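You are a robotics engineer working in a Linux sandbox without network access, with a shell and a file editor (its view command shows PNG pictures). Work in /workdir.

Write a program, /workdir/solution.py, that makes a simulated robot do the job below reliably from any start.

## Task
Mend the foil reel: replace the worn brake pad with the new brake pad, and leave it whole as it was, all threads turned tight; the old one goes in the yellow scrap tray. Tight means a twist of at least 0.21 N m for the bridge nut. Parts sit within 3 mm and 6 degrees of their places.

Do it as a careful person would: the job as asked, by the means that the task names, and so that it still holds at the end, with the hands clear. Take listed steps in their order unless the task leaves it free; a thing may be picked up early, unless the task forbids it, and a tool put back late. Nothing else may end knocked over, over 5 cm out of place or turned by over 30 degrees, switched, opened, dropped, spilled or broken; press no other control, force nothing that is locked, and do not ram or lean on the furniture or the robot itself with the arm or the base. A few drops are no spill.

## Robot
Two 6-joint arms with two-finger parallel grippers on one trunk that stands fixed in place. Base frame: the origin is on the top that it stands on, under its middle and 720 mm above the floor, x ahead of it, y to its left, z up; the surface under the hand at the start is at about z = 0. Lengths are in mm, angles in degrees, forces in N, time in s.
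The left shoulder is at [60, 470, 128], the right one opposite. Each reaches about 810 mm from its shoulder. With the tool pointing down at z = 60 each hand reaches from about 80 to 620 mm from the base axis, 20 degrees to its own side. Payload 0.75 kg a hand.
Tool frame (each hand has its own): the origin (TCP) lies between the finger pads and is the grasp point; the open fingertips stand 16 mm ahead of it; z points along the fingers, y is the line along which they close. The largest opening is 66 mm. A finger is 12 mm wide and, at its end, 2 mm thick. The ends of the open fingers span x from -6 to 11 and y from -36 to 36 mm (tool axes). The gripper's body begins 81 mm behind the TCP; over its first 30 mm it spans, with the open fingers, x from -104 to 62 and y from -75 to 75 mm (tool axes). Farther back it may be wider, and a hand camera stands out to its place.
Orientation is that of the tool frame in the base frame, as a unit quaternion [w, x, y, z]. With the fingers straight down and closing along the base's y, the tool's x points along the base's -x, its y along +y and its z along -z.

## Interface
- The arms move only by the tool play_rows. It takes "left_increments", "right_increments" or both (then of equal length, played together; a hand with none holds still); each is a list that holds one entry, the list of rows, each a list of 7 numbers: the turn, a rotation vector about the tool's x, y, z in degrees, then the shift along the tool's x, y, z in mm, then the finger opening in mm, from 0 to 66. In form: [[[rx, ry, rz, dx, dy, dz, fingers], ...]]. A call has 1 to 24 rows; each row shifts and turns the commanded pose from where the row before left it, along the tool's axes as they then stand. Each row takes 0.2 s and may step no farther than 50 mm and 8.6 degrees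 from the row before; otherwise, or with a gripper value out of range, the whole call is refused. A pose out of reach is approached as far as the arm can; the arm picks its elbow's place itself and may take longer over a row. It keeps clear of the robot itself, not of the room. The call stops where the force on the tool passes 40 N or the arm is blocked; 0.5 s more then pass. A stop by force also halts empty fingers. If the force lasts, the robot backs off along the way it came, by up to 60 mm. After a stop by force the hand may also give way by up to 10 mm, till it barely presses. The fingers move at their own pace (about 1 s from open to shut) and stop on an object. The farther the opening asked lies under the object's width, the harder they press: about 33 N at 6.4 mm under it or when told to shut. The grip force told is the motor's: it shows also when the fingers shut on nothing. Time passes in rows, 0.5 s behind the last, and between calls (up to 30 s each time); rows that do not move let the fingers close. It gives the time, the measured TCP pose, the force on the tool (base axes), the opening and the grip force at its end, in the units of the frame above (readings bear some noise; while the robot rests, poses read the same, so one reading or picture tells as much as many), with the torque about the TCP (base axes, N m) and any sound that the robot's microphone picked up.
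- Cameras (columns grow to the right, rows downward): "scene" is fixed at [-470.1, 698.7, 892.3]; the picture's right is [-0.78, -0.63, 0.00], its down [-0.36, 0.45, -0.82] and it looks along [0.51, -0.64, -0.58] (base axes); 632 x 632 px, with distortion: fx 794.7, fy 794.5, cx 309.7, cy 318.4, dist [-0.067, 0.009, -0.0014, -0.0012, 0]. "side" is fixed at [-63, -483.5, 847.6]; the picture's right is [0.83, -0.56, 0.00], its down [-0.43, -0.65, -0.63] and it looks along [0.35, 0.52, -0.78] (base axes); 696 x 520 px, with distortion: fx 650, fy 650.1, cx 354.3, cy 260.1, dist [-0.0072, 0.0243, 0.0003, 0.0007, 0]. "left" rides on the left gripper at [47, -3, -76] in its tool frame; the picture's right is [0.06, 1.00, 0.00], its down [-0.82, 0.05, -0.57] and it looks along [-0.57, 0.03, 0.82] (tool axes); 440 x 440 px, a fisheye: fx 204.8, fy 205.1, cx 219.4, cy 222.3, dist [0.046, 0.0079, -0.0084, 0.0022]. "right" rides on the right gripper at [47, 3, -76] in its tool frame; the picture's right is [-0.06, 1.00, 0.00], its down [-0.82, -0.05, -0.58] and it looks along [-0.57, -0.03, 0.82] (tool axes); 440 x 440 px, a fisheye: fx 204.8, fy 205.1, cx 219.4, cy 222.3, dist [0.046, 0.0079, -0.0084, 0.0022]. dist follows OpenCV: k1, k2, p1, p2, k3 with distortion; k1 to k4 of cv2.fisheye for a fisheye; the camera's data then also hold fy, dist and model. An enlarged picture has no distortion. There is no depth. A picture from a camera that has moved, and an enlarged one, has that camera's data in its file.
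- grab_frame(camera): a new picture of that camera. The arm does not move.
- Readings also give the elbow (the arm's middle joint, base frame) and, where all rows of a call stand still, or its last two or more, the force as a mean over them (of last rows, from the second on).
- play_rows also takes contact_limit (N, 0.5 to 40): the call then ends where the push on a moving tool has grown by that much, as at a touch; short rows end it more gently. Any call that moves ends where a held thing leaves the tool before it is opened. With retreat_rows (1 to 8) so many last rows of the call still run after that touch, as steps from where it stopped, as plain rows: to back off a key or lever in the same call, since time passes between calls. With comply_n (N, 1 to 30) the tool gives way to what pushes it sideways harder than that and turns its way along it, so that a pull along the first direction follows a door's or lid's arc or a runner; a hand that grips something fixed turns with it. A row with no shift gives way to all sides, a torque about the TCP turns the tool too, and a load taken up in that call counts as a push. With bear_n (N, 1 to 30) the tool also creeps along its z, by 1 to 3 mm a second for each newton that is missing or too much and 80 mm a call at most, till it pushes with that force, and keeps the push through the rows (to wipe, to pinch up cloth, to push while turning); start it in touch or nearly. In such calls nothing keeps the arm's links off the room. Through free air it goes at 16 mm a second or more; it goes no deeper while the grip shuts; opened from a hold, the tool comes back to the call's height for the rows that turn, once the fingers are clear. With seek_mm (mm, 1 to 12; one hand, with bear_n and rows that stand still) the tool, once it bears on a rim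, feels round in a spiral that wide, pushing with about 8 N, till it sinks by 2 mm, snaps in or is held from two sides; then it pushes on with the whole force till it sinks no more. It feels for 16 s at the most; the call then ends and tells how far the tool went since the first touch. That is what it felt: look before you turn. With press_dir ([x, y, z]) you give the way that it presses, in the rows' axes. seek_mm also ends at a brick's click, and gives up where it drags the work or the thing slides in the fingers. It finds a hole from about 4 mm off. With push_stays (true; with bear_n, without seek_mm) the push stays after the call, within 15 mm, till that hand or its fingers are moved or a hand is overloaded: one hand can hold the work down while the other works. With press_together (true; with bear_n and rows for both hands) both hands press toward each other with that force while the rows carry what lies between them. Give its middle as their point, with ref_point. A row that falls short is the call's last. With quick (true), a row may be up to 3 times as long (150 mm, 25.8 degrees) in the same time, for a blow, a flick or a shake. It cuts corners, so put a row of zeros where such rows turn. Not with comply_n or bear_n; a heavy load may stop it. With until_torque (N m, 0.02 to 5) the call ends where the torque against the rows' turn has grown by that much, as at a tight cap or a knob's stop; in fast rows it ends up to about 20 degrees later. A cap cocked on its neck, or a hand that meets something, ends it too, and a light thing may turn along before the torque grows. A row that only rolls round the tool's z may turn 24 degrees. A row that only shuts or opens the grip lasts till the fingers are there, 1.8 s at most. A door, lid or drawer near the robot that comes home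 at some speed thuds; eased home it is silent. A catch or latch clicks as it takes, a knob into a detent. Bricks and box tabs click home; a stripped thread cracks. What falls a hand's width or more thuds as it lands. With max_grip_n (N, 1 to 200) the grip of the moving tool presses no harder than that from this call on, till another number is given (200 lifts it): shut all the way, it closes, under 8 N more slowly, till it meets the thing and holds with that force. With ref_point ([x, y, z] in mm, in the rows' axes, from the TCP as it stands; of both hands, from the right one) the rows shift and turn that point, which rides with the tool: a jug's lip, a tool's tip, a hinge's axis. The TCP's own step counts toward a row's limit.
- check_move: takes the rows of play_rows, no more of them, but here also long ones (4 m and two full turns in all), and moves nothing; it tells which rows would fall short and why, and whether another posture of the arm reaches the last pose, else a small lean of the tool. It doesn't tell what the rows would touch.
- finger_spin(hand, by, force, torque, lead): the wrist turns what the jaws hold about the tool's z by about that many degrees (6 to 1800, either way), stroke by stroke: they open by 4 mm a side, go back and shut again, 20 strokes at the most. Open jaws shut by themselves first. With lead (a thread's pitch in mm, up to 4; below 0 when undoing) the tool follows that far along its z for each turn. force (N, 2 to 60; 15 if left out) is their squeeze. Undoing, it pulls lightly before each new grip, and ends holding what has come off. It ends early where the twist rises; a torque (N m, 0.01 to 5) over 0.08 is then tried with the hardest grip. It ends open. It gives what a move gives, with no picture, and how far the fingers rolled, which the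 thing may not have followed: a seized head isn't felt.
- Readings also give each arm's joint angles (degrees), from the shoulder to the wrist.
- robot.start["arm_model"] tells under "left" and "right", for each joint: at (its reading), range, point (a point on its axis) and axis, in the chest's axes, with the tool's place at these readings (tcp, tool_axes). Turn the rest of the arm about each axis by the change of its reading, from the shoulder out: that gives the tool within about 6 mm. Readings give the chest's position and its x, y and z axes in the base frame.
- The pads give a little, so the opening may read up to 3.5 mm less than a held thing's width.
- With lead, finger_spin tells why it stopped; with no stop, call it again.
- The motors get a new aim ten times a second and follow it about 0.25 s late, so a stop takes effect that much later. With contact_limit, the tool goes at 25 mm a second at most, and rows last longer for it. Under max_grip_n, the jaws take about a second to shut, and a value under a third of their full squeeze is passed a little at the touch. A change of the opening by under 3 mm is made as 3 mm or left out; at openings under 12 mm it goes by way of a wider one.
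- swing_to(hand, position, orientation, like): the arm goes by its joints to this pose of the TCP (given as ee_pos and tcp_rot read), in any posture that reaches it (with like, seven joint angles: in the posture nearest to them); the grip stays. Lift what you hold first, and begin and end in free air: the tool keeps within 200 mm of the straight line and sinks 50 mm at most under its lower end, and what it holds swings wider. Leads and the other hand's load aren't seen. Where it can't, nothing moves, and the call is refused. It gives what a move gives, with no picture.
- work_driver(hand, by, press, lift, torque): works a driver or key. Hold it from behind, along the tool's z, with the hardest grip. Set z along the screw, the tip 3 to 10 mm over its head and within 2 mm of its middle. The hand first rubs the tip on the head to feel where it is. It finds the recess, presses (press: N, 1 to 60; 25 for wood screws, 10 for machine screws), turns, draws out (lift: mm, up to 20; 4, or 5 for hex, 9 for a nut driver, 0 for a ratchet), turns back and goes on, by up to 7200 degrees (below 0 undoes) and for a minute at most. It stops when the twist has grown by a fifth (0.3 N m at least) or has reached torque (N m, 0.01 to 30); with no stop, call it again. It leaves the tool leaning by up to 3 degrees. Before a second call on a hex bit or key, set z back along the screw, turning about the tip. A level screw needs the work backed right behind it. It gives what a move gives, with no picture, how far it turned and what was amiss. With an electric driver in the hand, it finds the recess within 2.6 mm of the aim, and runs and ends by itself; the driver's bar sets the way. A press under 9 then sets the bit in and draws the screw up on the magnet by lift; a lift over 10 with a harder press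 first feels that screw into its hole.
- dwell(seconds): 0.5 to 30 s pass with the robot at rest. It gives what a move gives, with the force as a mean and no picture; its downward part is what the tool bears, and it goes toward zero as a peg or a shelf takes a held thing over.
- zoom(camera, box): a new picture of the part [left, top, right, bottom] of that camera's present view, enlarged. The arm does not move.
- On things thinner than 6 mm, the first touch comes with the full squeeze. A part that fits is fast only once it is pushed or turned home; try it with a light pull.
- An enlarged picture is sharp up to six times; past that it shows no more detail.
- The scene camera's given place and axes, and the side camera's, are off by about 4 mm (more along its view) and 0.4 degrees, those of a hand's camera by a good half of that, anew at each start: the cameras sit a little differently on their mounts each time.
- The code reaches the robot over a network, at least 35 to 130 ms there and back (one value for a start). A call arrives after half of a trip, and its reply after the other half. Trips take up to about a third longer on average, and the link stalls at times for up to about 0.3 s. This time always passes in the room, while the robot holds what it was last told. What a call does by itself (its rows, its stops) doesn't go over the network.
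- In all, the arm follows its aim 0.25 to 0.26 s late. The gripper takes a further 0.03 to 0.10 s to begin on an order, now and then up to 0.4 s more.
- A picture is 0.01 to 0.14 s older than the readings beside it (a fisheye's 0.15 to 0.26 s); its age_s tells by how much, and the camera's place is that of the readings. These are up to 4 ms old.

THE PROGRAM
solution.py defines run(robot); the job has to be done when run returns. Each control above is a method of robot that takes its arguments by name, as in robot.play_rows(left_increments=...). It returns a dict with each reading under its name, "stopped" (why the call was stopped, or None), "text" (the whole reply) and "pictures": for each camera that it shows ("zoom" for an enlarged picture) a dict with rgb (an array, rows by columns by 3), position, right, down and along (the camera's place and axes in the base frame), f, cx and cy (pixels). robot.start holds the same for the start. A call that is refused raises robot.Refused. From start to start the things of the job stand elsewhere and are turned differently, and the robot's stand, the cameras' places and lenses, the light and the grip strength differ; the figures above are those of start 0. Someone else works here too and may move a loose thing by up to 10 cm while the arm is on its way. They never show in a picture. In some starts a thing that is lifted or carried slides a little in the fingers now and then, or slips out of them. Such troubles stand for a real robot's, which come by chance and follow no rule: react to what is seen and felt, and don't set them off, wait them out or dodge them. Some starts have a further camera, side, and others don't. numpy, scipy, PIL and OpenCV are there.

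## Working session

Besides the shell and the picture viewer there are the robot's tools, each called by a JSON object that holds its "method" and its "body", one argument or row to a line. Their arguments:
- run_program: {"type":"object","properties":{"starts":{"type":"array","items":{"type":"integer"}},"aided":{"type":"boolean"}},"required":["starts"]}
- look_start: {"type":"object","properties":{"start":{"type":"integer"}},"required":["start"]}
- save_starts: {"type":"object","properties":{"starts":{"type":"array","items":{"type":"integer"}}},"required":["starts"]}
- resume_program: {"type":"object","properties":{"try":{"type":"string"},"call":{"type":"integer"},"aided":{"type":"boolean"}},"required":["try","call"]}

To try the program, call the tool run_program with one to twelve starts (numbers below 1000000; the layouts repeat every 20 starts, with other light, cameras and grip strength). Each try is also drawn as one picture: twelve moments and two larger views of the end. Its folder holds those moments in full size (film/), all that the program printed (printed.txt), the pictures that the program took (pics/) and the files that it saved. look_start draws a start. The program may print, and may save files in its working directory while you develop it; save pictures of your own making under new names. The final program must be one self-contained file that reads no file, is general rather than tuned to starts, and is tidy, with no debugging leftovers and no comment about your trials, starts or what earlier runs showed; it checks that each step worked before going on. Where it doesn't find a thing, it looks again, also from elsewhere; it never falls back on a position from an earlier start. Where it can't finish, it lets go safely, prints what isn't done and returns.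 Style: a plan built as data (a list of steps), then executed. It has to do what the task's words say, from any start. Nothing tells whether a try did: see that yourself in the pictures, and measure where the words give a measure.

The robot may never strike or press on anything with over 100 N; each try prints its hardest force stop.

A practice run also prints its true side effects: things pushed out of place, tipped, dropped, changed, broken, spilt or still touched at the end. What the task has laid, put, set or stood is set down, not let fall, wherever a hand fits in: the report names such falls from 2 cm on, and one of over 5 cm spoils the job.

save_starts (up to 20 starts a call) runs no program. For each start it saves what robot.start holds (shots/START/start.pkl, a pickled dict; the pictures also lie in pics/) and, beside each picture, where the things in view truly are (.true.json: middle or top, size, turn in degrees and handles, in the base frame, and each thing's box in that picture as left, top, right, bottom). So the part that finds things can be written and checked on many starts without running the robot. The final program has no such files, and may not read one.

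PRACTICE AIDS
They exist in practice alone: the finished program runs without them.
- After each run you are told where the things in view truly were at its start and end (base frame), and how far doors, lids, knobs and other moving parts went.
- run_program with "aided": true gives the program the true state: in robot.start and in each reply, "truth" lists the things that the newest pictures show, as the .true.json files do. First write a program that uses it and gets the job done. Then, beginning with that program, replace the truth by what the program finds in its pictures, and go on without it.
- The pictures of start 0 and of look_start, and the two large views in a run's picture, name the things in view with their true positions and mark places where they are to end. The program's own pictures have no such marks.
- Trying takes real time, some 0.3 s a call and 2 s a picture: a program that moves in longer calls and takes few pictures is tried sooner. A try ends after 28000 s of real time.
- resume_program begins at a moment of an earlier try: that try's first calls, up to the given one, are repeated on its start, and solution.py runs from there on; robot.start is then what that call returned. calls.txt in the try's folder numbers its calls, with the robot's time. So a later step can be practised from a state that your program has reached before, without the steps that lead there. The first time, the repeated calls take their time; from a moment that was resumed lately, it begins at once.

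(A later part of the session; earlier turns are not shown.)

{"method": "run_program", "body": {
  "starts": [300,311,308,314,304,309,316,301,303,306,313,317],
  "aided": true
}}

```text
start 300: the program ran to its end; ended at 579 s after 357 calls; force stops 0; side effects: none; picture: runs/044_start300/film.png
truly, at the start (base frame, mm): new brake pad middle [307.0, 183.0, 5.0], turned 70.0 degrees; reel hub middle [280.0, -50.0, 54.0], turned -90.0 degrees; narrow foil roll middle [280.0, -50.0, 57.0], turned -90.0 degrees; reel flange middle [280.0, -50.0, 89.0], turned -90.0 degrees; brake spring middle [280.0, -50.0, 104.0], turned -90.0 degrees; bridge bar middle [280.0, -50.0, 117.0], turned -90.0 degrees; bridge nut middle [280.0, 30.0, 129.0], turned -90.0 degrees; bridge nut middle [280.0, -130.0, 129.0], turned -90.0 degrees; worn brake pad middle [280.0, -50.0, 23.0], turned -90.0 degrees; yellow scrap tray top [162.0, -169.0, 4.0], turned -60.0 degrees; yellow scrap tray middle [162.0, -169.0, 14.0], turned -60.0 degrees; leaflet middle [505.0, -58.0, 133.0], turned -86.0 degrees
truly, at the end (base frame, mm): new brake pad middle [307.0, 183.0, 5.0], turned 70.0 degrees; reel hub middle [280.0, -50.0, 54.0], turned -90.0 degrees; narrow foil roll middle [280.0, -50.0, 57.0], turned -90.0 degrees; reel flange middle [280.0, -50.0, 89.0], turned -90.0 degrees; brake spring middle [280.0, -50.0, 104.0], turned -90.0 degrees; bridge bar middle [280.0, -50.0, 117.0], turned -90.0 degrees; bridge nut middle [280.0, 30.0, 128.0], turned -62.0 degrees; bridge nut middle [280.0, -130.0, 129.0], turned -90.0 degrees; worn brake pad middle [280.0, -50.0, 23.0], turned -90.0 degrees; yellow scrap tray top [162.0, -169.0, 4.0], turned -60.0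 degrees; yellow scrap tray middle [162.0, -169.0, 14.0], turned -60.0 degrees; leaflet middle [505.0, -58.0, 133.0], turned -86.0 degrees
the left nut is upside down
bring left nut reel: the left nut is not on its seat
the left nut is tight at 0.37 N m
The reel is mended. cpu 85

start 311: the program ran to its end; ended at 569 s after 322 calls; force stops 0; side effects: none; picture: runs/044_start311/film.png
truly, at the start (base frame, mm): new brake pad middle [425.0, 246.0, 5.0], turned 99.0 degrees; reel hub middle [230.0, 50.0, 54.0], turned -90.0 degrees; narrow foil roll middle [230.0, 50.0, 57.0], turned -90.0 degrees; reel flange middle [230.0, 50.0, 89.0], turned -90.0 degrees; brake spring middle [230.0, 50.0, 104.0], turned -90.0 degrees; bridge bar middle [230.0, 50.0, 117.0], turned -90.0 degrees; bridge nut middle [230.0, 130.0, 129.0], turned -90.0 degrees; bridge nut middle [230.0, -30.0, 129.0], turned -90.0 degrees; worn brake pad middle [230.0, 50.0, 23.0], turned -90.0 degrees; yellow scrap tray top [147.0, -157.0, 4.0], turned -122.0 degrees; leaflet middle [505.0, -46.0, 133.0], turned -92.0 degrees; yellow scrap tray middle [147.0, -157.0, 14.0], turned -122.0 degrees
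truly, at the end (base frame, mm): new brake pad middle [425.0, 246.0, 5.0], turned 99.0 degrees; reel hub middle [230.0, 50.0, 54.0], turned -90.0 degrees; narrow foil roll middle [230.0, 50.0, 57.0], turned -90.0 degrees; reel flange middle [230.0, 50.0, 89.0], turned -90.0 degrees; bridge bar middle [230.0, 50.0, 117.0], turned -90.0 degrees; bridge nut middle [230.0, 130.0, 129.0], turned -90.0 degrees; bridge nut middle [230.0, -30.0, 128.0], turned -145.0 degrees; worn brake pad middle [230.0, 50.0, 23.0], turned -90.0 degrees; yellow scrap tray top [147.0, -157.0, 4.0], turned -122.0 degrees; yellow scrap tray middle [147.0, -157.0, 14.0], turned -122.0 degrees; leaflet middle [505.0, -46.0, 133.0], turned -92.0 degrees
the right nut is upside down
bring right nut reel: the right nut is not on its seat
the right nut is tight at 0.37 N m
The reel is mended. cpu 98

start 308: the program ran to its end; ended at 556 s after 324 calls; force stops 0; side effects: none; picture: runs/044_start308/film.png
truly, at the start (base frame, mm): new brake pad middle [189.0, 117.0, 5.0], turned 22.0 degrees; reel hub middle [180.0, -50.0, 54.0], turned -90.0 degrees; narrow foil roll middle [180.0, -50.0, 57.0], turned -90.0 degrees; reel flange middle [180.0, -50.0, 89.0], turned -90.0 degrees; brake spring middle [180.0, -50.0, 104.0], turned -90.0 degrees; bridge bar middle [180.0, -50.0, 117.0], turned -90.0 degrees; bridge nut middle [180.0, 30.0, 129.0], turned -90.0 degrees; bridge nut middle [180.0, -130.0, 129.0], turned -90.0 degrees; worn brake pad middle [180.0, -50.0, 23.0], turned -90.0 degrees; yellow scrap tray top [132.0, -276.0, 4.0], turned -96.0 degrees; leaflet middle [397.0, -76.0, 133.0], turned -89.0 degrees; yellow scrap tray middle [132.0, -276.0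, 14.0], turned -96.0 degrees
truly, at the end (base frame, mm): new brake pad middle [189.0, 117.0, 5.0], turned 22.0 degrees; reel hub middle [180.0, -50.0, 54.0], turned -90.0 degrees; narrow foil roll middle [180.0, -50.0, 57.0], turned -90.0 degrees; reel flange middle [180.0, -50.0, 89.0], turned -90.0 degrees; brake spring middle [180.0, -50.0, 104.0], turned -90.0 degrees; bridge bar middle [180.0, -50.0, 117.0], turned -90.0 degrees; bridge nut middle [180.0, 30.0, 128.0], turned 116.0 degrees; bridge nut middle [180.0, -130.0, 129.0], turned -90.0 degrees; worn brake pad middle [180.0, -50.0, 23.0], turned -90.0 degrees; yellow scrap tray top [132.0, -276.0, 4.0], turned -96.0 degrees; yellow scrap tray middle [132.0, -276.0, 14.0], turned -96.0 degrees; leaflet middle [397.0, -76.0, 133.0], turned -89.0 degrees
the left nut is upside down
bring left nut reel: the left nut is not on its seat
the left nut is tight at 0.44 N m
The reel is mended. cpu 79

start 314: the program ran to its end; ended at 503 s after 273 calls; force stops 0; side effects: none; picture: runs/044_start314/film.png
truly, at the start (base frame, mm): new brake pad middle [291.0, -18.0, 5.0], turned 24.0 degrees; reel hub middle [180.0, 0.0, 54.0], turned -90.0 degrees; narrow foil roll middle [180.0, 0.0, 57.0], turned -90.0 degrees; reel flange middle [180.0, 0.0, 89.0], turned -90.0 degrees; bridge bar middle [180.0, 0.0, 117.0], turned -90.0 degrees; bridge nut middle [180.0, 80.0, 129.0], turned -90.0 degrees; bridge nut middle [180.0, -80.0, 129.0], turned -90.0 degrees; worn brake pad middle [180.0, 0.0, 23.0], turned -90.0 degrees; yellow scrap tray top [240.0, -247.0, 4.0], turned -111.0 degrees; leaflet middle [441.0, -3.0, 133.0], turned -90.0 degrees; yellow scrap tray middle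 [240.0, -247.0, 14.0], turned -111.0 degrees
truly, at the end (base frame, mm): new brake pad middle [291.0, -18.0, 5.0], turned 24.0 degrees; reel hub middle [180.0, 0.0, 54.0], turned -90.0 degrees; narrow foil roll middle [180.0, 0.0, 57.0], turned -90.0 degrees; reel flange middle [180.0, 0.0, 89.0], turned -90.0 degrees; bridge bar middle [180.0, 0.0, 117.0], turned -90.0 degrees; bridge nut middle [180.0, 80.0, 129.0], turned -90.0 degrees; bridge nut middle [374.0, -306.0, 7.0], turned -164.0 degrees; worn brake pad middle [180.0, 0.0, 23.0], turned -90.0 degrees; yellow scrap tray top [240.0, -247.0, 4.0], turned -111.0 degrees; yellow scrap tray middle [240.0, -247.0, 14.0], turned -111.0 degrees
the right nut is upside down
bring right nut reel: the right nut is not on its seat
bring right nut reel: there is no way to bring the right nut to the table
bring right nut reel: there is no way to bring the right nut to the table
bring right nut reel: there is no way to bring the right nut to the table
bring right nut reel: there is no way to bring the right nut to the table
TEST FAILED ('bring', 'right nut', 'reel')
tighten right nut: there is no way to bring the right nut to the table
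tighten right nut: there is no way to bring the right nut to the table
tighten right nut: there is no way to bring the right nut to the table
tighten right nut: there is no way to bring the right nut to the table
tighten right nut: there is no way to bring the right nut to the table
TEST FAILED ('tighten', 'right nut')
The reel is mended. cpu 130

start 304: the program ran to its end; ended at 204 s after 104 calls; force stops 0; side effects: none; picture: runs/044_start304/film.png
truly, at the start (base frame, mm): new brake pad middle [164.0, 114.0, 5.0], turned 102.0 degrees; reel hub middle [280.0, 50.0, 54.0], turned -90.0 degrees; narrow foil roll middle [280.0, 50.0, 57.0], turned -90.0 degrees; reel flange middle [280.0, 50.0, 89.0], turned -90.0 degrees; brake spring middle [280.0, 50.0, 104.0], turned -90.0 degrees; bridge bar middle [280.0, 50.0, 117.0], turned -90.0 degrees; bridge nut middle [280.0, 130.0, 129.0], turned -90.0 degrees; bridge nut middle [280.0, -30.0, 129.0], turned -90.0 degrees; worn brake pad middle [280.0, 50.0, 23.0], turned -90.0 degrees; yellow scrap tray top [323.0, -156.0, 4.0], turned -74.0 degrees; yellow scrap tray middle [323.0, -156.0, 14.0], turned -74.0 degrees; leaflet middle [568.0, -89.0, 133.0], turned -87.0 degrees
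truly, at the end (base frame, mm): new brake pad middle [159.0, 112.0, 5.0], turned 100.0 degrees; reel hub middle [280.0, 50.0, 54.0], turned -90.0 degrees; narrow foil roll middle [280.0, 50.0, 57.0], turned -90.0 degrees; reel flange middle [280.0, 50.0, 89.0], turned -90.0 degrees; brake spring middle [280.0, 50.0, 104.0], turned -90.0 degrees; bridge bar middle [280.0, 50.0, 117.0], turned -90.0 degrees; bridge nut middle [164.0, 114.0, 16.0], turned 21.0 degrees; bridge nut middle [280.0, -30.0, 129.0], turned -90.0 degrees; worn brake pad middle [280.0, 50.0, 23.0], turned -90.0 degrees; yellow scrap tray top [323.0, -156.0, 4.0], turned -74.0 degrees; yellow scrap tray middle [323.0, -156.0, 14.0], turned -74.0 degrees
TEST tossed left nut -90 70 110 40 T[([164.0, 114.0, 16.0], 21.0, 0), ([280.0, -30.0, 129.0], -90.0, 0)]
bring left nut table: there is no way to bring the left nut to the table
bring left nut table: there is no way to bring the left nut to the table
bring left nut table: there is no way to bring the left nut to the table
bring left nut table: there is no way to bring the left nut to the table
bring left nut table: there is no way to bring the left nut to the table
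TEST FAILED ('bring', 'left nut', 'table')
toss left nut -90 -60 130 25: there is no way to bring the left nut to the table
toss left nut -90 -60 130 25: there is no way to bring the left nut to the table
toss left nut -90 -60 130 25: there is no way to bring the left nut to the table
toss left nut -90 -60 130 25: there is no way to bring the left nut to the table
toss left nut -90 -60 130 25: there is no way to bring the left nut to the table
TEST FAILED ('toss', 'left nut', '-90 -60 130 25')
bring left nut table: there is no way to bring the left nut to the table
bring left nut table: there is no way to bring the left nut to the table
bring left nut table: there is no way to bring the left nut to the table
bring left nut table: there is no way to bring the left nut to the table
bring left nut table: there is no way to bring the left nut to the table
TEST FAILED ('bring', 'left nut', 'table')
bring left nut reel: there is no way to bring the left nut to the table
bring left nut reel: there is no way to bring the left nut to the table
bring left nut reel: there is no way to bring the left nut to the table
bring left nut reel: there is no way to bring the left nut to the table
bring left nut reel: there is no way to bring the left nut to the table
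TEST FAILED ('bring', 'left nut', 'reel')
tighten left nut: there is no way to bring the left nut to the table
tighten left nut: there is no way to bring the left nut to the table
tighten left nut: there is no way to bring the left nut to the table
tighten left nut: there is no way to bring the left nut to the table
tighten left nut: there is no way to bring the left nut to the table
TEST FAILED ('tighten', 'left nut')
The reel is mended. cpu 65

start 309: the program ran to its end; ended at 284 s after 133 calls; force stops 0; side effects: none; picture: runs/044_start309/film.png
truly, at the start (base frame, mm): new brake pad middle [144.0, 216.0, 5.0], turned -30.0 degrees; reel hub middle [230.0, 0.0, 54.0], turned -90.0 degrees; narrow foil roll middle [230.0, 0.0, 57.0], turned -90.0 degrees; reel flange middle [230.0, 0.0, 89.0], turned -90.0 degrees; brake spring middle [230.0, 0.0, 104.0], turned -90.0 degrees; bridge bar middle [230.0, 0.0, 117.0], turned -90.0 degrees; bridge nut middle [230.0, 80.0, 129.0], turned -90.0 degrees; bridge nut middle [230.0, -80.0, 129.0], turned -90.0 degrees; worn brake pad middle [230.0, 0.0, 23.0], turned -90.0 degrees; yellow scrap tray top [96.0, -181.0, 4.0], turned -65.0 degrees; leaflet middle [449.0, 23.0, 133.0], turned -77.0 degrees; yellow scrap tray middle [96.0, -181.0, 14.0], turned -65.0 degrees
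truly, at the end (base frame, mm): new brake pad middle [144.0, 216.0, 5.0], turned -30.0 degrees; reel hub middle [230.0, 0.0, 54.0], turned -90.0 degrees; narrow foil roll middle [230.0, 0.0, 57.0], turned -90.0 degrees; reel flange middle [230.0, 0.0, 89.0], turned -90.0 degrees; brake spring middle [230.0, 0.0, 104.0], turned -90.0 degrees; bridge bar middle [230.0, 0.0, 117.0], turned -90.0 degrees; bridge nut middle [230.0, 80.0, 129.0], turned -90.0 degrees; bridge nut middle [227.0, -42.0, 24.0], turned -90.0 degrees; worn brake pad middle [230.0, 0.0, 23.0], turned -90.0 degrees; yellow scrap tray top [96.0, -181.0, 4.0], turned -65.0 degrees; yellow scrap tray middle [96.0, -181.0, 14.0], turned -65.0 degrees; leaflet middle [449.0, 23.0, 133.0], turned -77.0 degrees
TEST tossed right nut 25 -40 180 0 T[([230.0, 80.0, 129.0], -90.0, 0), ([227.0, -42.0, 24.0], -90.0, 90)]
bring right nut table: there is no way to bring the right nut to the table
bring right nut table: there is no way to bring the right nut to the table
bring right nut table: there is no way to bring the right nut to the table
bring right nut table: there is no way to bring the right nut to the table
bring right nut table: there is no way to bring the right nut to the table
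TEST FAILED ('bring', 'right nut', 'table')
toss right nut -10 -150 140 30: there is no way to bring the right nut to the table
toss right nut -10 -150 140 30: there is no way to bring the right nut to the table
toss right nut -10 -150 140 30: there is no way to bring the right nut to the table
toss right nut -10 -150 140 30: there is no way to bring the right nut to the table
toss right nut -10 -150 140 30: there is no way to bring the right nut to the table
TEST FAILED ('toss', 'right nut', '-10 -150 140 30')
bring right nut table: there is no way to bring the right nut to the table
bring right nut table: there is no way to bring the right nut to the table
bring right nut table: there is no way to bring the right nut to the table
bring right nut table: there is no way to bring the right nut to the table
bring right nut table: there is no way to bring the right nut to the table
TEST FAILED ('bring', 'right nut', 'table')
bring right nut reel: there is no way to bring the right nut to the table
bring right nut reel: there is no way to bring the right nut to the table
bring right nut reel: there is no way to bring the right nut to the table
bring right nut reel: there is no way to bring the right nut to the table
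bring right nut reel: there is no way to bring the right nut to the table
TEST FAILED ('bring', 'right nut', 'reel')
tighten right nut: there is no way to bring the right nut to the table
tighten right nut: there is no way to bring the right nut to the table
tighten right nut: there is no way to bring the right nut to the table
tighten right nut: there is no way to bring the right nut to the table
tighten right nut: there is no way to bring the right nut to the table
TEST FAILED ('tighten', 'right nut')
The reel is mended. cpu 106

start 316: the program ran to its end; ended at 368 s after 206 calls; force stops 0; side effects: none; picture: runs/044_start316/film.png
truly, at the start (base frame, mm): new brake pad middle [194.0, 254.0, 5.0], turned -7.0 degrees; reel hub middle [180.0, 50.0, 54.0], turned -90.0 degrees; narrow foil roll middle [180.0, 50.0, 57.0], turned -90.0 degrees; reel flange middle [180.0, 50.0, 89.0], turned -90.0 degrees; bridge bar middle [180.0, 50.0, 117.0], turned -90.0 degrees; bridge nut middle [180.0, 130.0, 129.0], turned -90.0 degrees; bridge nut middle [180.0, -30.0, 129.0], turned -90.0 degrees; yellow scrap tray top [135.0, -164.0, 4.0], turned -95.0 degrees; leaflet middle [410.0, 82.0, 133.0], turned -83.0 degrees
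truly, at the end (base frame, mm): new brake pad middle [190.0, 248.0, 5.0], turned -14.0 degrees; reel hub middle [180.0, 50.0, 54.0], turned -90.0 degrees; narrow foil roll middle [180.0, 50.0, 57.0], turned -90.0 degrees; reel flange middle [180.0, 50.0, 89.0], turned -90.0 degrees; bridge bar middle [180.0, 50.0, 117.0], turned -90.0 degrees; bridge nut middle [180.0, 130.0, 128.0], turned -137.0 degrees; bridge nut middle [180.0, -30.0, 129.0], turned -90.0 degrees; worn brake pad middle [180.0, 50.0, 23.0], turned -90.0 degrees; yellow scrap tray top [135.0, -164.0, 4.0], turned -95.0 degrees; yellow scrap tray middle [135.0, -164.0, 14.0], turned -95.0 degrees; leaflet middle [410.0, 82.0, 133.0], turned -83.0 degrees
TEST tossed left nut 90 120 130 40 T[([226.0, 264.0, 7.0], -126.0, 0), ([180.0, -30.0, 129.0], -90.0, 0)]
toss left nut 20 45 180 10: the left arm was stopped in row 9 (left hand): the held thing left the tool
the left nut is tight at 0.41 N m
The reel is mended. cpu 35

start 301: the program ran to its end; ended at 1565 s after 708 calls; force stops 0; side effects: none; picture: runs/044_start301/film.png
truly, at the start (base frame, mm): new brake pad middle [183.0, 218.0, 5.0], turned -61.0 degrees; reel hub middle [180.0, 50.0, 54.0], turned -90.0 degrees; narrow foil roll middle [180.0, 50.0, 57.0], turned -90.0 degrees; reel flange middle [180.0, 50.0, 89.0], turned -90.0 degrees; brake spring middle [180.0, 50.0, 104.0], turned -90.0 degrees; bridge bar middle [180.0, 50.0, 117.0], turned -90.0 degrees; bridge nut middle [180.0, 130.0, 129.0], turned -90.0 degrees; bridge nut middle [180.0, -30.0, 129.0], turned -90.0 degrees; worn brake pad middle [180.0, 50.0, 23.0], turned -90.0 degrees; yellow scrap tray top [148.0, -190.0, 4.0],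 turned -98.0 degrees; leaflet middle [367.0, 10.0, 133.0], turned -96.0 degrees; yellow scrap tray middle [148.0, -190.0, 14.0], turned -98.0 degrees
truly, at the end (base frame, mm): new brake pad middle [183.0, 218.0, 5.0], turned -61.0 degrees; reel hub middle [401.0, 419.0, 27.0], turned 164.0 degrees; narrow foil roll middle [298.0, -421.0, 25.0], turned 2.0 degrees; reel flange middle [394.0, -349.0, 7.0], turned -119.0 degrees; bridge bar middle [391.0, 335.0, 5.0], turned -29.0 degrees; bridge nut middle [236.0, 318.0, 7.0], turned -41.0 degrees; bridge nut middle [274.0, -281.0, 7.0], turned -105.0 degrees; worn brake pad middle [180.0, 50.0, 23.0], turned -90.0 degrees; yellow scrap tray top [148.0, -190.0, 4.0], turned -98.0 degrees; yellow scrap tray middle [148.0, -190.0, 14.0], turned -98.0 degrees; leaflet middle [367.0, 10.0, 133.0], turned -96.0 degrees
bring bridge bar table: the left arm was stopped in row 23 (left hand): the held thing left the tool
TEST toppled spring T[([370.0, -282.0, 9.0], 151.0, 90)]
bring spring table: the spring is not where it was
bring spring table: there is no way to bring the spring to the table
bring spring table: there is no way to bring the spring to the table
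bring spring table: there is no way to bring the spring to the table
bring spring table: there is no way to bring the spring to the table
TEST FAILED ('bring', 'spring', 'table')
TEST toppled flange T[([406.0, -305.0, 7.0], -15.0, 180)]
TEST toppled foil roll T[([295.0, -419.0, 27.0], 151.0, 90)]
TEST toppled hub T[([397.0, 427.0, 20.0], 134.0, 110)]
The reel is mended. cpu 622

start 303: the program ran to its end; ended at 723 s after 434 calls; force stops 1, the hardest at 43 N; side effects: none; picture: runs/044_start303/film.png
truly, at the start (base frame, mm): new brake pad middle [143.0, 225.0, 5.0], turned 41.0 degrees; reel hub middle [280.0, 50.0, 54.0], turned -90.0 degrees; narrow foil roll middle [280.0, 50.0, 57.0], turned -90.0 degrees; reel flange middle [280.0, 50.0, 89.0], turned -90.0 degrees; brake spring middle [280.0, 50.0, 104.0], turned -90.0 degrees; bridge bar middle [280.0, 50.0, 117.0], turned -90.0 degrees; bridge nut middle [280.0, 130.0, 129.0], turned -90.0 degrees; bridge nut middle [280.0, -30.0, 129.0], turned -90.0 degrees; worn brake pad middle [280.0, 50.0, 23.0], turned -90.0 degrees; yellow scrap tray top [332.0, -200.0, 4.0], turned -104.0 degrees; leaflet middle [494.0, 121.0, 133.0], turned -101.0 degrees; yellow scrap tray middle [332.0, -200.0, 14.0], turned -104.0 degrees
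truly, at the end (base frame, mm): new brake pad middle [143.0, 225.0, 5.0], turned 41.0 degrees; reel hub middle [126.0, -135.0, 27.0], turned -69.0 degrees; narrow foil roll middle [359.0, 284.0, 25.0], turned 59.0 degrees; reel flange middle [117.0, -212.0, 7.0], turned -74.0 degrees; brake spring middle [137.0, 88.0, 9.0], turned 150.0 degrees; bridge bar middle [337.0, 384.0, 5.0], turned -149.0 degrees; bridge nut middle [278.0, 244.0, 7.0], turned -48.0 degrees; bridge nut middle [200.0, -135.0, 7.0], turned -172.0 degrees; worn brake pad middle [280.0, 51.0, 23.0], turned -90.0 degrees; yellow scrap tray top [332.0, -200.0, 4.0], turned -104.0 degrees; yellow scrap tray middle [332.0, -200.0, 14.0], turned -104.0 degrees; leaflet middle [494.0, 121.0, 133.0], turned -101.0 degrees
TEST toppled spring T[([137.0, 88.0, 9.0], 150.0, 90)]
bring spring table: the left arm was stopped in row 1 (left hand): the force on the tool passed its limit at 43 N (the readings are from after the stop)
bring spring table: there is no way to bring the spring to the table
bring spring table: there is no way to bring the spring to the table
bring spring table: there is no way to bring the spring to the table
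bring spring table: there is no way to bring the spring to the table
TEST FAILED ('bring', 'spring', 'table')
topple flange: there is no place for the flange
topple flange: there is no place for the flange
topple flange: there is no place for the flange
topple flange: there is no place for the flange
topple flange: there is no place for the flange
TEST FAILED ('topple', 'flange')
TEST toppled foil roll T[([360.0, 280.0, 27.0], 150.0, 90)]
TEST toppled hub T[([158.0, -28.0, 20.0], 167.0, 110)]
The reel is mended. cpu 78

start 306: the program ran to its end; ended at 789 s after 487 calls; force stops 0; side effects: none; picture: runs/044_start306/film.png
truly, at the start (base frame, mm): new brake pad middle [230.0, 193.0, 5.0], turned 107.0 degrees; reel hub middle [230.0, 0.0, 54.0], turned -90.0 degrees; narrow foil roll middle [230.0, 0.0, 57.0], turned -90.0 degrees; reel flange middle [230.0, 0.0, 89.0], turned -90.0 degrees; brake spring middle [230.0, 0.0, 104.0], turned -90.0 degrees; bridge bar middle [230.0, 0.0, 117.0], turned -90.0 degrees; bridge nut middle [230.0, 80.0, 129.0], turned -90.0 degrees; bridge nut middle [230.0, -80.0, 129.0], turned -90.0 degrees; worn brake pad middle [230.0, 0.0, 23.0], turned -90.0 degrees; yellow scrap tray top [123.0, -226.0, 4.0], turned -109.0 degrees; leaflet middle [420.0, 75.0, 133.0], turned -80.0 degrees; yellow scrap tray middle [123.0, -226.0, 14.0], turned -109.0 degrees
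truly, at the end (base frame, mm): new brake pad middle [230.0, 193.0, 5.0], turned 107.0 degrees; reel hub middle [115.0, 139.0, 27.0], turned -73.0 degrees; narrow foil roll middle [375.0, -399.0, 25.0], turned 43.0 degrees; reel flange middle [306.0, 391.0, 7.0], turned 161.0 degrees; brake spring middle [214.0, 297.0, 8.0], turned 68.0 degrees; bridge bar middle [373.0, -261.0, 5.0], turned -150.0 degrees; bridge nut middle [116.0, 238.0, 7.0], turned -177.0 degrees; bridge nut middle [275.0, -199.0, 7.0], turned -168.0 degrees; worn brake pad middle [230.0, 0.0, 23.0], turned -90.0 degrees; yellow scrap tray top [123.0, -226.0, 4.0], turned -109.0 degrees; yellow scrap tray middle [123.0, -226.0, 14.0], turned -109.0 degrees; leaflet middle [420.0, 75.0, 133.0], turned -80.0 degrees
TEST toppled spring T[([218.0, 297.0, 9.0], -31.0, 90)]
TEST toppled flange T[([287.0, 371.0, 7.0], -101.0, 180)]
TEST toppled foil roll T[([391.0, -379.0, 27.0], 150.0, 90)]
TEST toppled hub T[([126.0, 132.0, 19.0], 131.0, 110)]
The reel is mended. cpu 85

start 313: the program ran to its end; ended at 772 s after 493 calls; force stops 0; side effects: none; picture: runs/044_start313/film.png
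truly, at the start (base frame, mm): new brake pad middle [163.0, 259.0, 5.0], turned -61.0 degrees; reel hub middle [180.0, 50.0, 54.0], turned -90.0 degrees; narrow foil roll middle [180.0, 50.0, 57.0], turned -90.0 degrees; reel flange middle [180.0, 50.0, 89.0], turned -90.0 degrees; bridge bar middle [180.0, 50.0, 117.0], turned -90.0 degrees; bridge nut middle [180.0, 130.0, 129.0], turned -90.0 degrees; bridge nut middle [180.0, -30.0, 129.0], turned -90.0 degrees; worn brake pad middle [180.0, 50.0, 23.0], turned -90.0 degrees; yellow scrap tray top [112.0, -161.0, 4.0], turned -83.0 degrees; leaflet middle [431.0, -54.0, 133.0], turned -97.0 degrees
truly, at the end (base frame, mm): new brake pad middle [163.0, 259.0, 5.0], turned -61.0 degrees; reel hub middle [394.0, -416.0, 27.0], turned -158.0 degrees; narrow foil roll middle [286.0, -357.0, 25.0], turned 52.0 degrees; reel flange middle [408.0, 428.0, 7.0], turned 3.0 degrees; brake spring middle [299.0, 151.0, 8.0], turned -116.0 degrees; bridge bar middle [338.0, 316.0, 5.0], turned 150.0 degrees; bridge nut middle [280.0, 234.0, 7.0], turned 24.0 degrees; bridge nut middle [236.0, -142.0, 7.0], turned 168.0 degrees; worn brake pad middle [180.0, 49.0, 23.0], turned -90.0 degrees; yellow scrap tray top [112.0, -161.0, 4.0], turned -83.0 degrees; yellow scrap tray middle [112.0, -161.0, 14.0], turned -83.0 degrees; leaflet middle [431.0, -54.0, 133.0], turned -97.0 degrees
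TEST toppled spring T[([298.0, 155.0, 9.0], 1.0, 90)]
TEST toppled flange T[([395.0, 409.0, 7.0], 91.0, 180)]
TEST toppled foil roll T[([277.0, -344.0, 27.0], -150.0, 90)]
bring foil roll table: the right arm was stopped in row 5 (right hand): the held thing left the tool
TEST toppled hub T[([387.0, -423.0, 20.0], -163.0, 110)]
The reel is mended. cpu 83

start 317: the program ran to its end; ended at 977 s after 554 calls; force stops 0; side effects: none; picture: runs/044_start317/film.png
truly, at the start (base frame, mm): new brake pad middle [191.0, 138.0, 5.0], turned -93.0 degrees; reel hub middle [180.0, -50.0, 54.0], turned -90.0 degrees; narrow foil roll middle [180.0, -50.0, 57.0], turned -90.0 degrees; reel flange middle [180.0, -50.0, 89.0], turned -90.0 degrees; brake spring middle [180.0, -50.0, 104.0], turned -90.0 degrees; bridge bar middle [180.0, -50.0, 117.0], turned -90.0 degrees; bridge nut middle [180.0, 30.0, 129.0], turned -90.0 degrees; bridge nut middle [180.0, -130.0, 129.0], turned -90.0 degrees; worn brake pad middle [180.0, -50.0, 23.0], turned -90.0 degrees; yellow scrap tray top [63.0, -271.0, 4.0], turned -50.0 degrees; leaflet middle [416.0, -133.0, 133.0], turned -74.0 degrees; yellow scrap tray middle [63.0, -271.0, 14.0], turned -50.0 degrees
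truly, at the end (base frame, mm): new brake pad middle [191.0, 138.0, 5.0], turned -93.0 degrees; reel hub middle [320.0, 352.0, 27.0], turned -85.0 degrees; narrow foil roll middle [400.0, 211.0, 25.0], turned -78.0 degrees; reel flange middle [210.0, 278.0, 7.0], turned -115.0 degrees; brake spring middle [164.0, -214.0, 8.0], turned -108.0 degrees; bridge bar middle [308.0, -410.0, 5.0], turned 121.0 degrees; bridge nut middle [299.0, 153.0, 7.0], turned -94.0 degrees; bridge nut middle [226.0, -252.0, 7.0], turned -165.0 degrees; worn brake pad middle [180.0, -50.0, 23.0], turned -90.0 degrees; yellow scrap tray top [63.0, -271.0, 4.0], turned -50.0 degrees; yellow scrap tray middle [63.0, -271.0, 14.0], turned -50.0 degrees; leaflet middle [416.0, -133.0, 133.0], turned -74.0 degrees
TEST toppled spring T[([165.0, -214.0, 9.0], 91.0, 90)]
TEST toppled flange T[([187.0, 271.0, 7.0], 149.0, 180)]
TEST toppled foil roll T[([400.0, 209.0, 27.0], -30.0, 90)]
TEST toppled hub T[([343.0, 342.0, 20.0], -69.0, 110)]
The reel is mended. cpu 112
```

```bash
cd /workdir/runs; grep -n "upside" -A60 044_start314/log.txt | grep -v " learn " | cut -c1-260 | head -70
```

```text
100:#185 PRINT the right nut is upside down
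101-#185 PRINT bring right nut reel: the right nut is not on its seat
102-#186 take right nut right 99.33 -90 90.22 0.00 [72.6 10.6 87.9 0.3 81.6 -19.5]
103-#189 sight right nut [0.5 -1.2 -0.4 0.2 0.2 0.0] [180.2 -80.1 134.6 0.4 -179.8 -0.3] T[([180.0, 80.0, 129.0], -90.0, 0), ([181.0, -80.0, 129.0], 32.0, 180)] sup 0.81 n 36
104-#190 sight right nut [-0.1 0.2 -0.1 0.2 0.2 -0.0] [180.1 -79.9 134.5 0.3 -179.6 -0.7] T[([180.0, 80.0, 129.0], -90.0, 0), ([181.0, -80.0, 129.0], 32.0, 180)] sup 0.83 n 33
105-#195 at [-0.4 0.2 -0.5 -0.0 0.2 0.1]
106-#196 clamp right nut 26.80 33.10
107-#198 load right nut [-0.1 0.2 0.4 -0.9 -0.1 -0.0] [179.8 -78.7 158.9 0.5 -179.8 -1.8] T[([180.0, 80.0, 129.0], -90.0, 0), ([180.0, -80.0, 154.0], 32.0, 180)] sup 0.62 n 53
108-#198 put right nut table right 97.73 -10 [379.9 -300.0 13.1 -15.6 178.8 -0.1] 100.00 [28.6 7.4 110.7 -0.7 62.0 -72.8]
109-#198 way 2 1 [2, 1] [7.0, 23.9]
110-#200 load right nut [0.1 -0.4 -1.6 0.6 -0.1 0.0] [382.5 -301.8 70.4 -15.8 179.1 -0.5] T[([180.0, 80.0, 129.0], -90.0, 0), ([382.0, -302.0, 63.0], 42.0, 179)] sup 0.51 n 53
111-#204 sink 13.13 3 [-2.8 -2.4 0.5 -0.1 0.2 -0.5] [-1.0, -0.9, 12.5]
112-#211 search right nut 4 0.81 [376.9 -301.9 0.0 0.0 0.0 0.0] T[([180.0, 80.0, 129.0], -90.0, 0), ([377.0, -303.0, 7.0], 42.0, 180)]
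113-#211 way 2 1 [3, 2] [24.3, 8.1]
114-#213 search right nut 1 0.80 [377.7 -302.1 0.0 0.0 0.0 -0.2] T[([180.0, 80.0, 129.0], -90.0, 0), ([377.0, -303.0, 7.0], 42.0, 180)]
115-#213 take right nut right 52.42 0 -0.16 26.00 [21.6 23.5 91.4 10.1 89.8 17.6]
116-#213 way 1 1 [8, 1] [7.4, 4.5]
117-#215 sight right nut [0.6 0.5 1.8 -0.0 -0.0 -0.0] [378.4 -301.7 14.8 0.2 180.0 -0.0] T[([180.0, 80.0, 129.0], -90.0, 0), ([377.0, -303.0, 7.0], 42.0, 180)] sup 0.77 n 55
118-#217 sight right nut [-0.1 -0.2 -0.0 -0.0 0.0 -0.0] [378.3 -301.9 14.8 0.2 180.0 -0.1] T[([180.0, 80.0, 129.0], -90.0, 0), ([377.0, -303.0, 7.0], 42.0, 180)] sup 0.75 n 55
119-#224 at [-0.3 0.8 -1.6 0.2 0.2 -0.1]
120-#225 clamp right nut 26.30 32.70
121-#227 load right nut [1.3 -0.1 0.1 -0.0 -0.1 -0.0] [378.5 -301.2 66.4 -0.4 -179.8 -0.2] T[([180.0, 80.0, 129.0], -90.0, 0), ([378.0, -302.0, 60.0], 43.0, 180)] sup 0.80 n 48
122-#227 put right nut table right 42.77 0 [376.8 -305.5 15.6 -51.8 89.7 43.5] 59.98 [5.2 -2.2 143.4 90.6 41.8 -131.8]
123-#227 way 1 1 [1, 7] [3.8, 23.8]
124-#230 load right nut [0.3 0.0 1.0 0.0 -0.0 0.0] [374.9 -305.6 68.4 -51.6 90.6 43.6] T[([180.0, 80.0, 129.0], -90.0, 0), ([377.0, -302.0, 67.0], 139.0, 100)] sup 0.83 n 47
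125-#234 sink 15.55 3 [1.2 0.3 -0.1 0.3 -0.3 -0.1] [0.5, 0.3, 5.6]
126-#241 search right nut 4 0.50 [379.7 -301.9 0.0 0.0 0.0 -0.2] T[([180.0, 80.0, 129.0], -90.0, 0), ([379.0, -302.0, 14.0], 149.0, 90)]
127-#241   toppled 0.73 [379.2 -300.3] [4.4 9.0 0.0]
128-#243 search right nut 1 0.43 [382.5 -296.5 0.0 0.0 0.0 -0.1] T[([180.0, 80.0, 129.0], -90.0, 0), ([379.0, -302.0, 14.0], 149.0, 90)]
129-#243   toppled 0.68 [379.9 -301.4] [5.1 8.6 0.0]
130-#243 take right nut right 20.34 0 -120.40 0.00 [27.1 6.5 111.4 0.6 62.3 145.4]
131-#243 way 1 1 [1, 1] [16.2, 21.0]
132-#245 sight right nut [-0.6 -0.4 -2.0 0.0 -0.0 0.1] [376.0 -307.4 11.5 -46.5 81.0 46.5] T[([180.0, 80.0, 129.0], -90.0, 0), ([379.0, -302.0, 14.0], 149.0, 90)] sup 0.77 n 63
133-#247 sight right nut [0.4 -0.6 0.3 0.1 -0.1 0.2] [376.4 -308.0 11.7 -46.6 80.8 46.7] T[([180.0, 80.0, 129.0], -90.0, 0), ([379.0, -302.0, 14.0], 149.0, 90)] sup 0.82 n 63
134-#252 at [0.8 -0.0 -0.8 0.3 0.2 -0.1]
135-#253 clamp right nut 26.10 33.10
136-#255 load right nut [-0.4 0.0 -0.6 -0.0 -0.3 -0.0] [375.6 -310.9 69.9 -46.5 81.3 47.0] T[([180.0, 80.0, 129.0], -90.0, 0), ([378.0, -305.0, 72.0], 149.0, 90)] sup 0.84 n 47
137-#255 put right nut table right 20.69 0 [377.7 -304.0 9.5 -23.5 40.7 56.8] -120.00 [9.1 -4.4 139.4 72.0 35.7 69.3]
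138-#257 load right nut [-0.2 0.1 0.0 -0.0 -0.1 -0.0] [376.9 -304.8 69.5 -23.8 41.1 57.2] T[([180.0, 80.0, 129.0], -90.0, 0), ([377.0, -302.0, 76.0], -174.0, 46)] sup 0.85 n 46
139-#260 sink 9.55 3 [-1.2 1.1 -2.9 -0.3 -0.0 0.3] [1.0, 0.8, 5.3]
140-#267 search right nut 4 0.31 [329.7 -435.6 0.0 0.0 0.0 -0.0] T[([180.0, 80.0, 129.0], -90.0, 0), ([374.0, -306.0, 7.0], -164.0, 0)]
141-#267   toppled 0.41 [329.6 -427.8] [-8.8 4.8 0.0]
142-#269 search right nut 1 0.19 [341.2 -423.7 0.0 0.0 0.0 -0.2] T[([180.0, 80.0, 129.0], -90.0, 0), ([374.0, -306.0, 7.0], -164.0, 0)]
143-#269   toppled 0.28 [356.9 -444.8] [5.0 8.6 0.0]
144-#269 search right nut 4 0.25 [455.3 -436.4 0.0 0.0 0.0 -0.1] T[([180.0, 80.0, 129.0], -90.0, 0), ([374.0, -306.0, 7.0], -164.0, 0)]
145-#269   toppled 0.60 [142.6 1.6] [10.0 0.1 0.0]
146-#272 search right nut 1 0.57 [141.5 -4.3 7.5 0.0 0.0 0.1] T[([180.0, 80.0, 129.0], -90.0, 0), ([374.0, -306.0, 7.0], -164.0, 0)]
147-#272   toppled 0.73 [136.1 15.9] [10.0 0.3 0.0]
148-#272 PRINT bring right nut reel: there is no way to bring the right nut to the table
149-#272 PRINT bring right nut reel: there is no way to bring the right nut to the table
150-#272 PRINT bring right nut reel: there is no way to bring the right nut to the table
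151-#272 PRINT bring right nut reel: there is no way to bring the right nut to the table
152-#272 PRINT TEST FAILED ('bring', 'right nut', 'reel')
153-#273 ===== 5 ('tighten', 'right nut') t 503.20 492.90 cpu 125.98
154-#273 PRINT tighten right nut: there is no way to bring the right nut to the table
155-#273 PRINT tighten right nut: there is no way to bring the right nut to the table
156-#273 PRINT tighten right nut: there is no way to bring the right nut to the table
157-#273 PRINT tighten right nut: there is no way to bring the right nut to the table
158-#273 PRINT tighten right nut: there is no way to bring the right nut to the table
159-#273 PRINT TEST FAILED ('tighten', 'right nut')
160-#273 ===== 6 ('rest',) t 503.20 492.90 cpu 130.07
```

```bash
cd /workdir/runs; grep -n "TEST toppled spring" -A40 044_start301/log.txt | grep -v " learn " | cut -c1-230 | head -60; echo; grep -n "TEST toppled spring" -A40 044_start303/log.txt | grep -v " learn " | cut -c1-230 | head -50
```

```text
129:#287 PRINT TEST toppled spring T[([370.0, -282.0, 9.0], 151.0, 90)]
130-#287 ===== 6 ('bring', 'spring', 'table') t 455.50 520.80 cpu 41.26
131-#291 search spring 4 0.24 [377.5 -279.1 0.0 0.0 0.0 0.2] T[([370.0, -282.0, 9.0], 151.0, 90)]
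132-#291   toppled 0.37 [376.8 -279.3] [9.9 -1.6 0.0]
133-#291 way 2 1 [2, 1] [34.9, 14.9]
134-#294 search spring 1 0.32 [373.8 -279.9 0.0 0.0 0.0 -0.0] T[([370.0, -282.0, 9.0], 151.0, 90)]
135-#294   toppled 0.71 [375.8 -279.9] [5.0 8.6 0.0]
136-#294 take spring right 90.46 0 -120.19 0.00 [31.3 5.6 112.9 0.7 59.0 150.3]
137-#294 way 1 2 [5, 2] [13.5, 9.1]
138-#296 sight spring [-0.3 -1.1 -0.4 0.5 -0.3 1.1] [371.7 -287.5 9.0 -47.1 80.1 47.6] T[([370.0, -282.0, 9.0], 151.0, 90)] sup 0.69 n 59
139-#298 sight spring [0.7 -0.0 0.4 -0.0 0.0 0.2] [372.4 -287.6 9.4 -47.3 80.0 47.8] T[([370.0, -282.0, 9.0], 151.0, 90)] sup 0.72 n 59
140-#304 at [0.7 0.3 0.1 -0.1 -0.1 -0.1]
141-#305 clamp spring 17.00 28.30
142-#307 load spring [-0.5 0.1 -0.3 -0.0 1.1 -0.0] [372.2 -288.2 69.2 -48.0 81.1 47.8] T[([370.0, -283.0, 68.0], 151.0, 90)] sup 0.72 n 41
143-#307 put spring table right 90.44 0 [376.3 -286.5 9.4 -46.4 80.4 46.9] -120.04 [30.4 5.4 113.3 1.7 57.4 148.9]
144-#309 load spring [0.1 0.0 -0.1 -0.0 0.1 -0.0] [376.0 -285.0 70.4 -46.3 80.2 47.4] T[([373.0, -280.0, 70.0], 157.0, 92)] sup 0.77 n 41
145-#312 sink 9.40 3 [-1.3 -0.5 -0.1 -0.0 0.1 -0.1] [-3.3, -0.3, 13.4]
146-#319 search spring 4 0.17 [378.4 -282.2 0.0 0.0 0.0 -0.1] T[([373.0, -282.0, 9.0], 150.0, 90)]
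147-#319   toppled 0.27 [274.7 -263.5] [7.7 6.4 0.0]
148-#319 search spring 4 0.17 [108.4 -208.0 4.0 0.0 0.0 0.0] T[([373.0, -282.0, 9.0], 150.0, 90)]
149-#319   toppled 0.47 [209.6 -166.6] [1.9 9.8 0.0]
150-#319 way 1 2 [3, 3] [15.7, 14.0]
151-#322 search spring 1 0.13 [201.4 -142.9 4.0 0.0 0.0 0.0] T[]
152-#322   toppled 0.19 [212.8 -157.7] [-3.4 9.4 0.0]
153-#322 way 1 1 [1, 1] [16.1, 75.4]
154-#327 search spring 3 0.00 [474.3 -179.5 0.0 0.0 0.0 0.0] T[]
155-#327   toppled 0.28 [272.7 -260.9] [7.8 6.3 0.0]
156-#327 search spring 3 0.15 [208.6 -254.4 0.0 0.0 0.0 0.1] T[]
157-#327   toppled 0.39 [112.8 -150.1] [-1.0 10.0 0.0]
158-#330 search spring 1 0.24 [119.0 -130.4 4.0 0.0 0.0 -0.0] T[([373.0, -282.0, 9.0], 150.0, 90)]
159-#330   toppled 0.38 [125.8 -127.9] [-9.6 2.8 0.0]
160-#334 search spring 4 0.19 [376.0 -280.3 0.0 0.0 0.0 0.1] T[([373.0, -282.0, 9.0], 150.0, 90)]
161-#334   toppled 0.29 [376.2 -280.6] [9.9 -1.3 0.0]
162-#334 search spring 4 0.21 [116.7 -130.0 4.0 0.0 0.0 0.0] T[([373.0, -282.0, 9.0], 150.0, 90)]
163-#334   toppled 0.39 [200.8 -147.4] [-4.9 8.7 0.0]
164-#336 search spring 1 0.16 [200.5 -142.7 4.0 0.0 0.0 0.0] T[]
165-#336   toppled 0.32 [187.4 -132.8] [0.3 10.0 0.0]
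166-#336 way 1 1 [1, 1] [19.1, 75.4]
167-#341 search spring 5 0.19 [377.4 -280.4 0.0 0.0 0.0 -0.1] T[]
168-#341   toppled 0.36 [379.0 -281.3] [4.8 8.8 0.0]
169-#341 search spring 5 0.20 [117.0 -129.9 4.0 0.0 0.0 0.0] T[]

115:#210 PRINT TEST toppled spring T[([137.0, 88.0, 9.0], 150.0, 90)]
116-#210 ===== 6 ('bring', 'spring', 'table') t 372.10 271.60 cpu 36.42
117-#214 search spring 4 0.44 [136.7 83.6 0.0 0.0 0.0 0.1] T[([137.0, 88.0, 9.0], 150.0, 90)]
118-#214   toppled 0.74 [138.6 83.2] [5.3 8.5 0.0]
119-#214 way 1 1 [1, 1] [19.3, 46.0]
120-#216 search spring 1 0.35 [138.1 83.9 0.0 0.0 0.0 0.0] T[([137.0, 88.0, 9.0], 150.0, 90)]
121-#216   toppled 0.75 [138.6 84.7] [5.2 8.5 0.0]
122-#216 take spring left 16.50 0 58.46 40.00 [60.5 2.6 128.4 56.8 41.2 76.8]
123-#216 way 1 1 [1, 1] [45.4, 18.2]
124-#218 sight spring [-0.6 -1.6 -3.2 -0.7 0.4 0.9] [134.1 76.8 6.2 -46.6 81.9 46.0] T[([137.0, 88.0, 9.0], 150.0, 90)] sup 0.78 n 59
125-#220 sight spring [-1.1 -1.4 -3.9 -0.2 0.1 -0.4] [133.0 75.4 2.3 -46.5 82.2 45.6] T[([137.0, 88.0, 9.0], 150.0, 90)] sup 0.70 n 59
126-#225 PRINT bring spring table: the left arm was stopped in row 1 (left hand): the force on the tool passed its limit at 43 N (the readings are from after the stop)
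127-#226 PRINT bring spring table: there is no way to bring the spring to the table
128-#226 PRINT bring spring table: there is no way to bring the spring to the table
129-#226 PRINT bring spring table: there is no way to bring the spring to the table
130-#226 PRINT bring spring table: there is no way to bring the spring to the table
131-#226 PRINT TEST FAILED ('bring', 'spring', 'table')
132-#227 ===== 7 ('bring', 'flange', 'table') t 407.10 271.60 cpu 49.29
133-#227 take flange right 13.72 -90 -90.27 8.00 [65.8 41.6 37.5 1.5 95.1 155.8]
136-#239 at [0.8 -0.1 0.3 -0.1 0.2 0.1]
137-#240 clamp flange 27.00 26.80
138-#242 load flange [0.0 -1.3 -1.5 -1.1 -0.1 -0.0] [281.4 45.5 148.0 -0.9 0.2 0.3] T[([280.0, 51.0, 156.0], -91.0, 0)] sup 0.79 n 94
139-#242 put flange table right 9.18 10 [120.0 -220.0 0.0 0.0 0.0 10.0] -80.00 [72.1 -17.2 136.0 3.9 55.2 148.5]
140-#244 load flange [0.0 -0.1 0.0 -0.4 0.2 0.0] [122.3 -217.2 74.6 0.4 -0.3 10.2] T[([122.0, -214.0, 80.0], -81.0, 2)] sup 0.79 n 94
141-#248 sink 0.00 3 [0.7 3.0 1.1 0.7 -0.3 0.0] [-2.7, -2.6, 20.9]
142-#252 sight flange [1.7 2.4 2.0 -0.6 0.5 0.0] [121.7 -217.6 2.0 -0.5 0.5 10.0] T[([122.0, -215.0, 7.0], -81.0, 0)] sup 0.82 n 126
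143-#252 ===== 8 ('topple', 'flange') t 407.10 440.80 cpu 51.09
144-#252 take flange right 19.19 130 140.00 52.00 [37.8 -3.2 140.1 52.2 72.7 -134.0]
145-#255 sight flange [0.6 -1.5 -0.8 0.9 -0.2 -0.0] [122.3 -219.1 1.2 0.3 0.3 10.0] T[([122.0, -215.0, 7.0], -81.0, 0)] sup 0.74 n 126
146-#257 sight flange [0.1 -0.2 -0.4 -0.2 -0.3 -0.0] [122.4 -219.2 0.8 0.1 -0.0 10.0] T[([122.0, -215.0, 7.0], -81.0, 0)] sup 0.77 n 113
147-#261 at [-0.2 0.6 0.5 0.4 0.1 -0.2]
148-#262 clamp flange 26.00 32.40
149-#264 load flange [0.2 -0.2 -0.5 3.4 2.6 -0.0] [121.6 -221.8 67.2 3.1 2.9 10.0] T[([120.0, -217.0, 73.0], -83.0, 1)] sup 0.53 n 87
150-#264 PRINT topple flange: there is no place for the flange
151-#266 PRINT topple flange: there is no place for the flange
152-#267 PRINT topple flange: there is no place for the flange
153-#268 PRINT topple flange: there is no place for the flange
154-#269 PRINT topple flange: there is no place for the flange
155-#269 PRINT TEST FAILED ('topple', 'flange')
```

```bash
cd /workdir; cat dev/mt.py; ls runs/044_start303/fits | sed -n '/^021/p;/^022/p'; ls runs/044_start314/fits | tail -5; ls runs/044_start314/pics | tail -12; awk '/^== 22[0-6] /{p=1} /^== 227 /{p=0} p' runs/044_start303/tap.txt | grep -E "^==|left_(ee|force|joint|opening)|stopped" | cut -c1-200
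```

```text
import sys,cv2,numpy as np
sys.path.insert(0,'/workdir/dev'); import h as H
run=sys.argv[1]; cols=int(sys.argv[2]); k=float(sys.argv[3]); ims=[]
for n in sys.argv[4:]:
    n,_,crop=n.partition('@')
    im=cv2.imread(f'/workdir/runs/{run}/pics/{n}.png')[:,:,::-1]
    if crop:
        x,y,r=map(int,crop.split(',')); im=im[max(0,y-r):y+r,max(0,x-r):x+r]
    im=cv2.resize(np.ascontiguousarray(im),None,fx=k,fy=k,interpolation=cv2.INTER_CUBIC)
    cv2.putText(im,n,(4,16),0,.55,(255,255,0),2); ims.append(im)
H.montage(ims,cols,'/workdir/pics/m.png')
0218_sight.jpg
0218_sight.pkl
0220_sight.jpg
0220_sight.pkl
0247_sight.pkl
0255_load.jpg
0255_load.pkl
0257_load.jpg
0257_load.pkl
297_scene.json
297_scene.png
298_side.json
298_side.png
299_left.json
299_left.png
300_right.json
300_right.png
302_right.json
302_right.png
306_left.json
306_left.png
== 220 grab_frame {'camera': 'left'} stopped=None
== 221 play_rows {'left_increments': 1} stopped=None
left_ee_pos: [145.4, 96.6, 32.4]
left_force: [-1.8, 3.5, 2.5]
left_opening: 34.5
left_joint angles: [60.4, 9.2, 0.0, 131.1, 68.2, 36.6, 63.6]
== 222 play_rows {'left_increments': 1} stopped=None
left_ee_pos: [144.0, 95.2, 31.3]
left_force: [-1.8, 3.8, 2.7]
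left_opening: 34.5
left_joint angles: [60.5, 9.5, 0.0, 131.1, 69.0, 36.6, 62.0]
== 223 play_rows {'left_increments': 5} stopped=None
left_ee_pos: [142.9, 96.1, 12.2]
left_force: [1.1, 13.2, 19.2]
left_opening: 35.2
left_joint angles: [60.5, 12.8, 0.0, 131.6, 73.6, 35.9, 55.9]
== 224 play_rows {'left_increments': 1} stopped=None
left_ee_pos: [143.0, 96.3, 12.0]
left_force: [1.1, 16.3, 25.9]
left_opening: 35.5
left_joint angles: [60.4, 12.8, 0.0, 131.9, 74.6, 35.8, 55.0]
== 225 play_rows {'left_increments': 1} stopped=stopped in row 1 (left hand): the force on the tool passed its limit at 43 N (the readings are from after the stop); the commanded pose is now the measu
left_ee_pos: [142.9, 96.0, 12.4]
left_force: [0.5, 1.0, 1.3]
left_opening: 34.5
left_joint angles: [60.4, 12.8, 0.0, 131.9, 74.8, 35.9, 54.9]
stopped in row 1 (left hand): the force on the tool passed its limit at 43 N (the readings are from after the stop); the commanded pose is now the measured one
== 226 play_rows {'left_increments': 8} stopped=None
left_ee_pos: [141.8, 95.8, 62.4]
left_force: [0.2, 0.3, -3.6]
left_opening: 34.5
left_joint angles: [60.8, 4.4, 0.0, 129.7, 61.6, 39.3, 72.9]
```

```bash
cd /workdir; ls runs/044_start314/pics | grep -E "^(2[7-9]|30)" | grep png | tr '\n' ' '; echo; grep -E "^== 2(6|7)" runs/044_start314/tap.txt | cut -c1-80; python - <<'E'
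import cv2,numpy as np
a=[cv2.imread(f'/workdir/runs/044_start303/fits/{n}_sight.jpg') for n in ('0218','0220')]
cv2.imwrite('/workdir/pics/m.png',np.hstack(a))
E
```

```text
270_scene.png 271_side.png 272_left.png 273_right.png 275_right.png 277_right.png 279_right.png 288_right.png 290_right.png 297_scene.png 298_side.png 299_left.png 300_right.png 302_right.png 306_left.png 
== 26 grab_frame {'camera': 'right'} stopped=None
== 27 play_rows {'right_increments': 1, 'max_grip_n': 200} stopped=None
== 260 play_rows {'right_increments': 5} stopped=None
== 261 play_rows {'right_increments': 1} stopped=None
== 262 play_rows {'right_increments': 1, 'max_grip_n': 200} stopped=None
== 263 play_rows {'right_increments': 9} stopped=None
== 264 grab_frame {'camera': 'scene'} stopped=None
== 265 grab_frame {'camera': 'side'} stopped=None
== 266 grab_frame {'camera': 'left'} stopped=None
== 267 grab_frame {'camera': 'right'} stopped=None
== 268 play_rows {'right_increments': 21} stopped=None
== 269 grab_frame {'camera': 'right'} stopped=None
== 270 play_rows {'right_increments': 7} stopped=None
== 271 play_rows {'left_increments': 12} stopped=None
== 272 grab_frame {'camera': 'left'} stopped=None
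== 273 play_rows {'left_increments': 12} stopped=None
```

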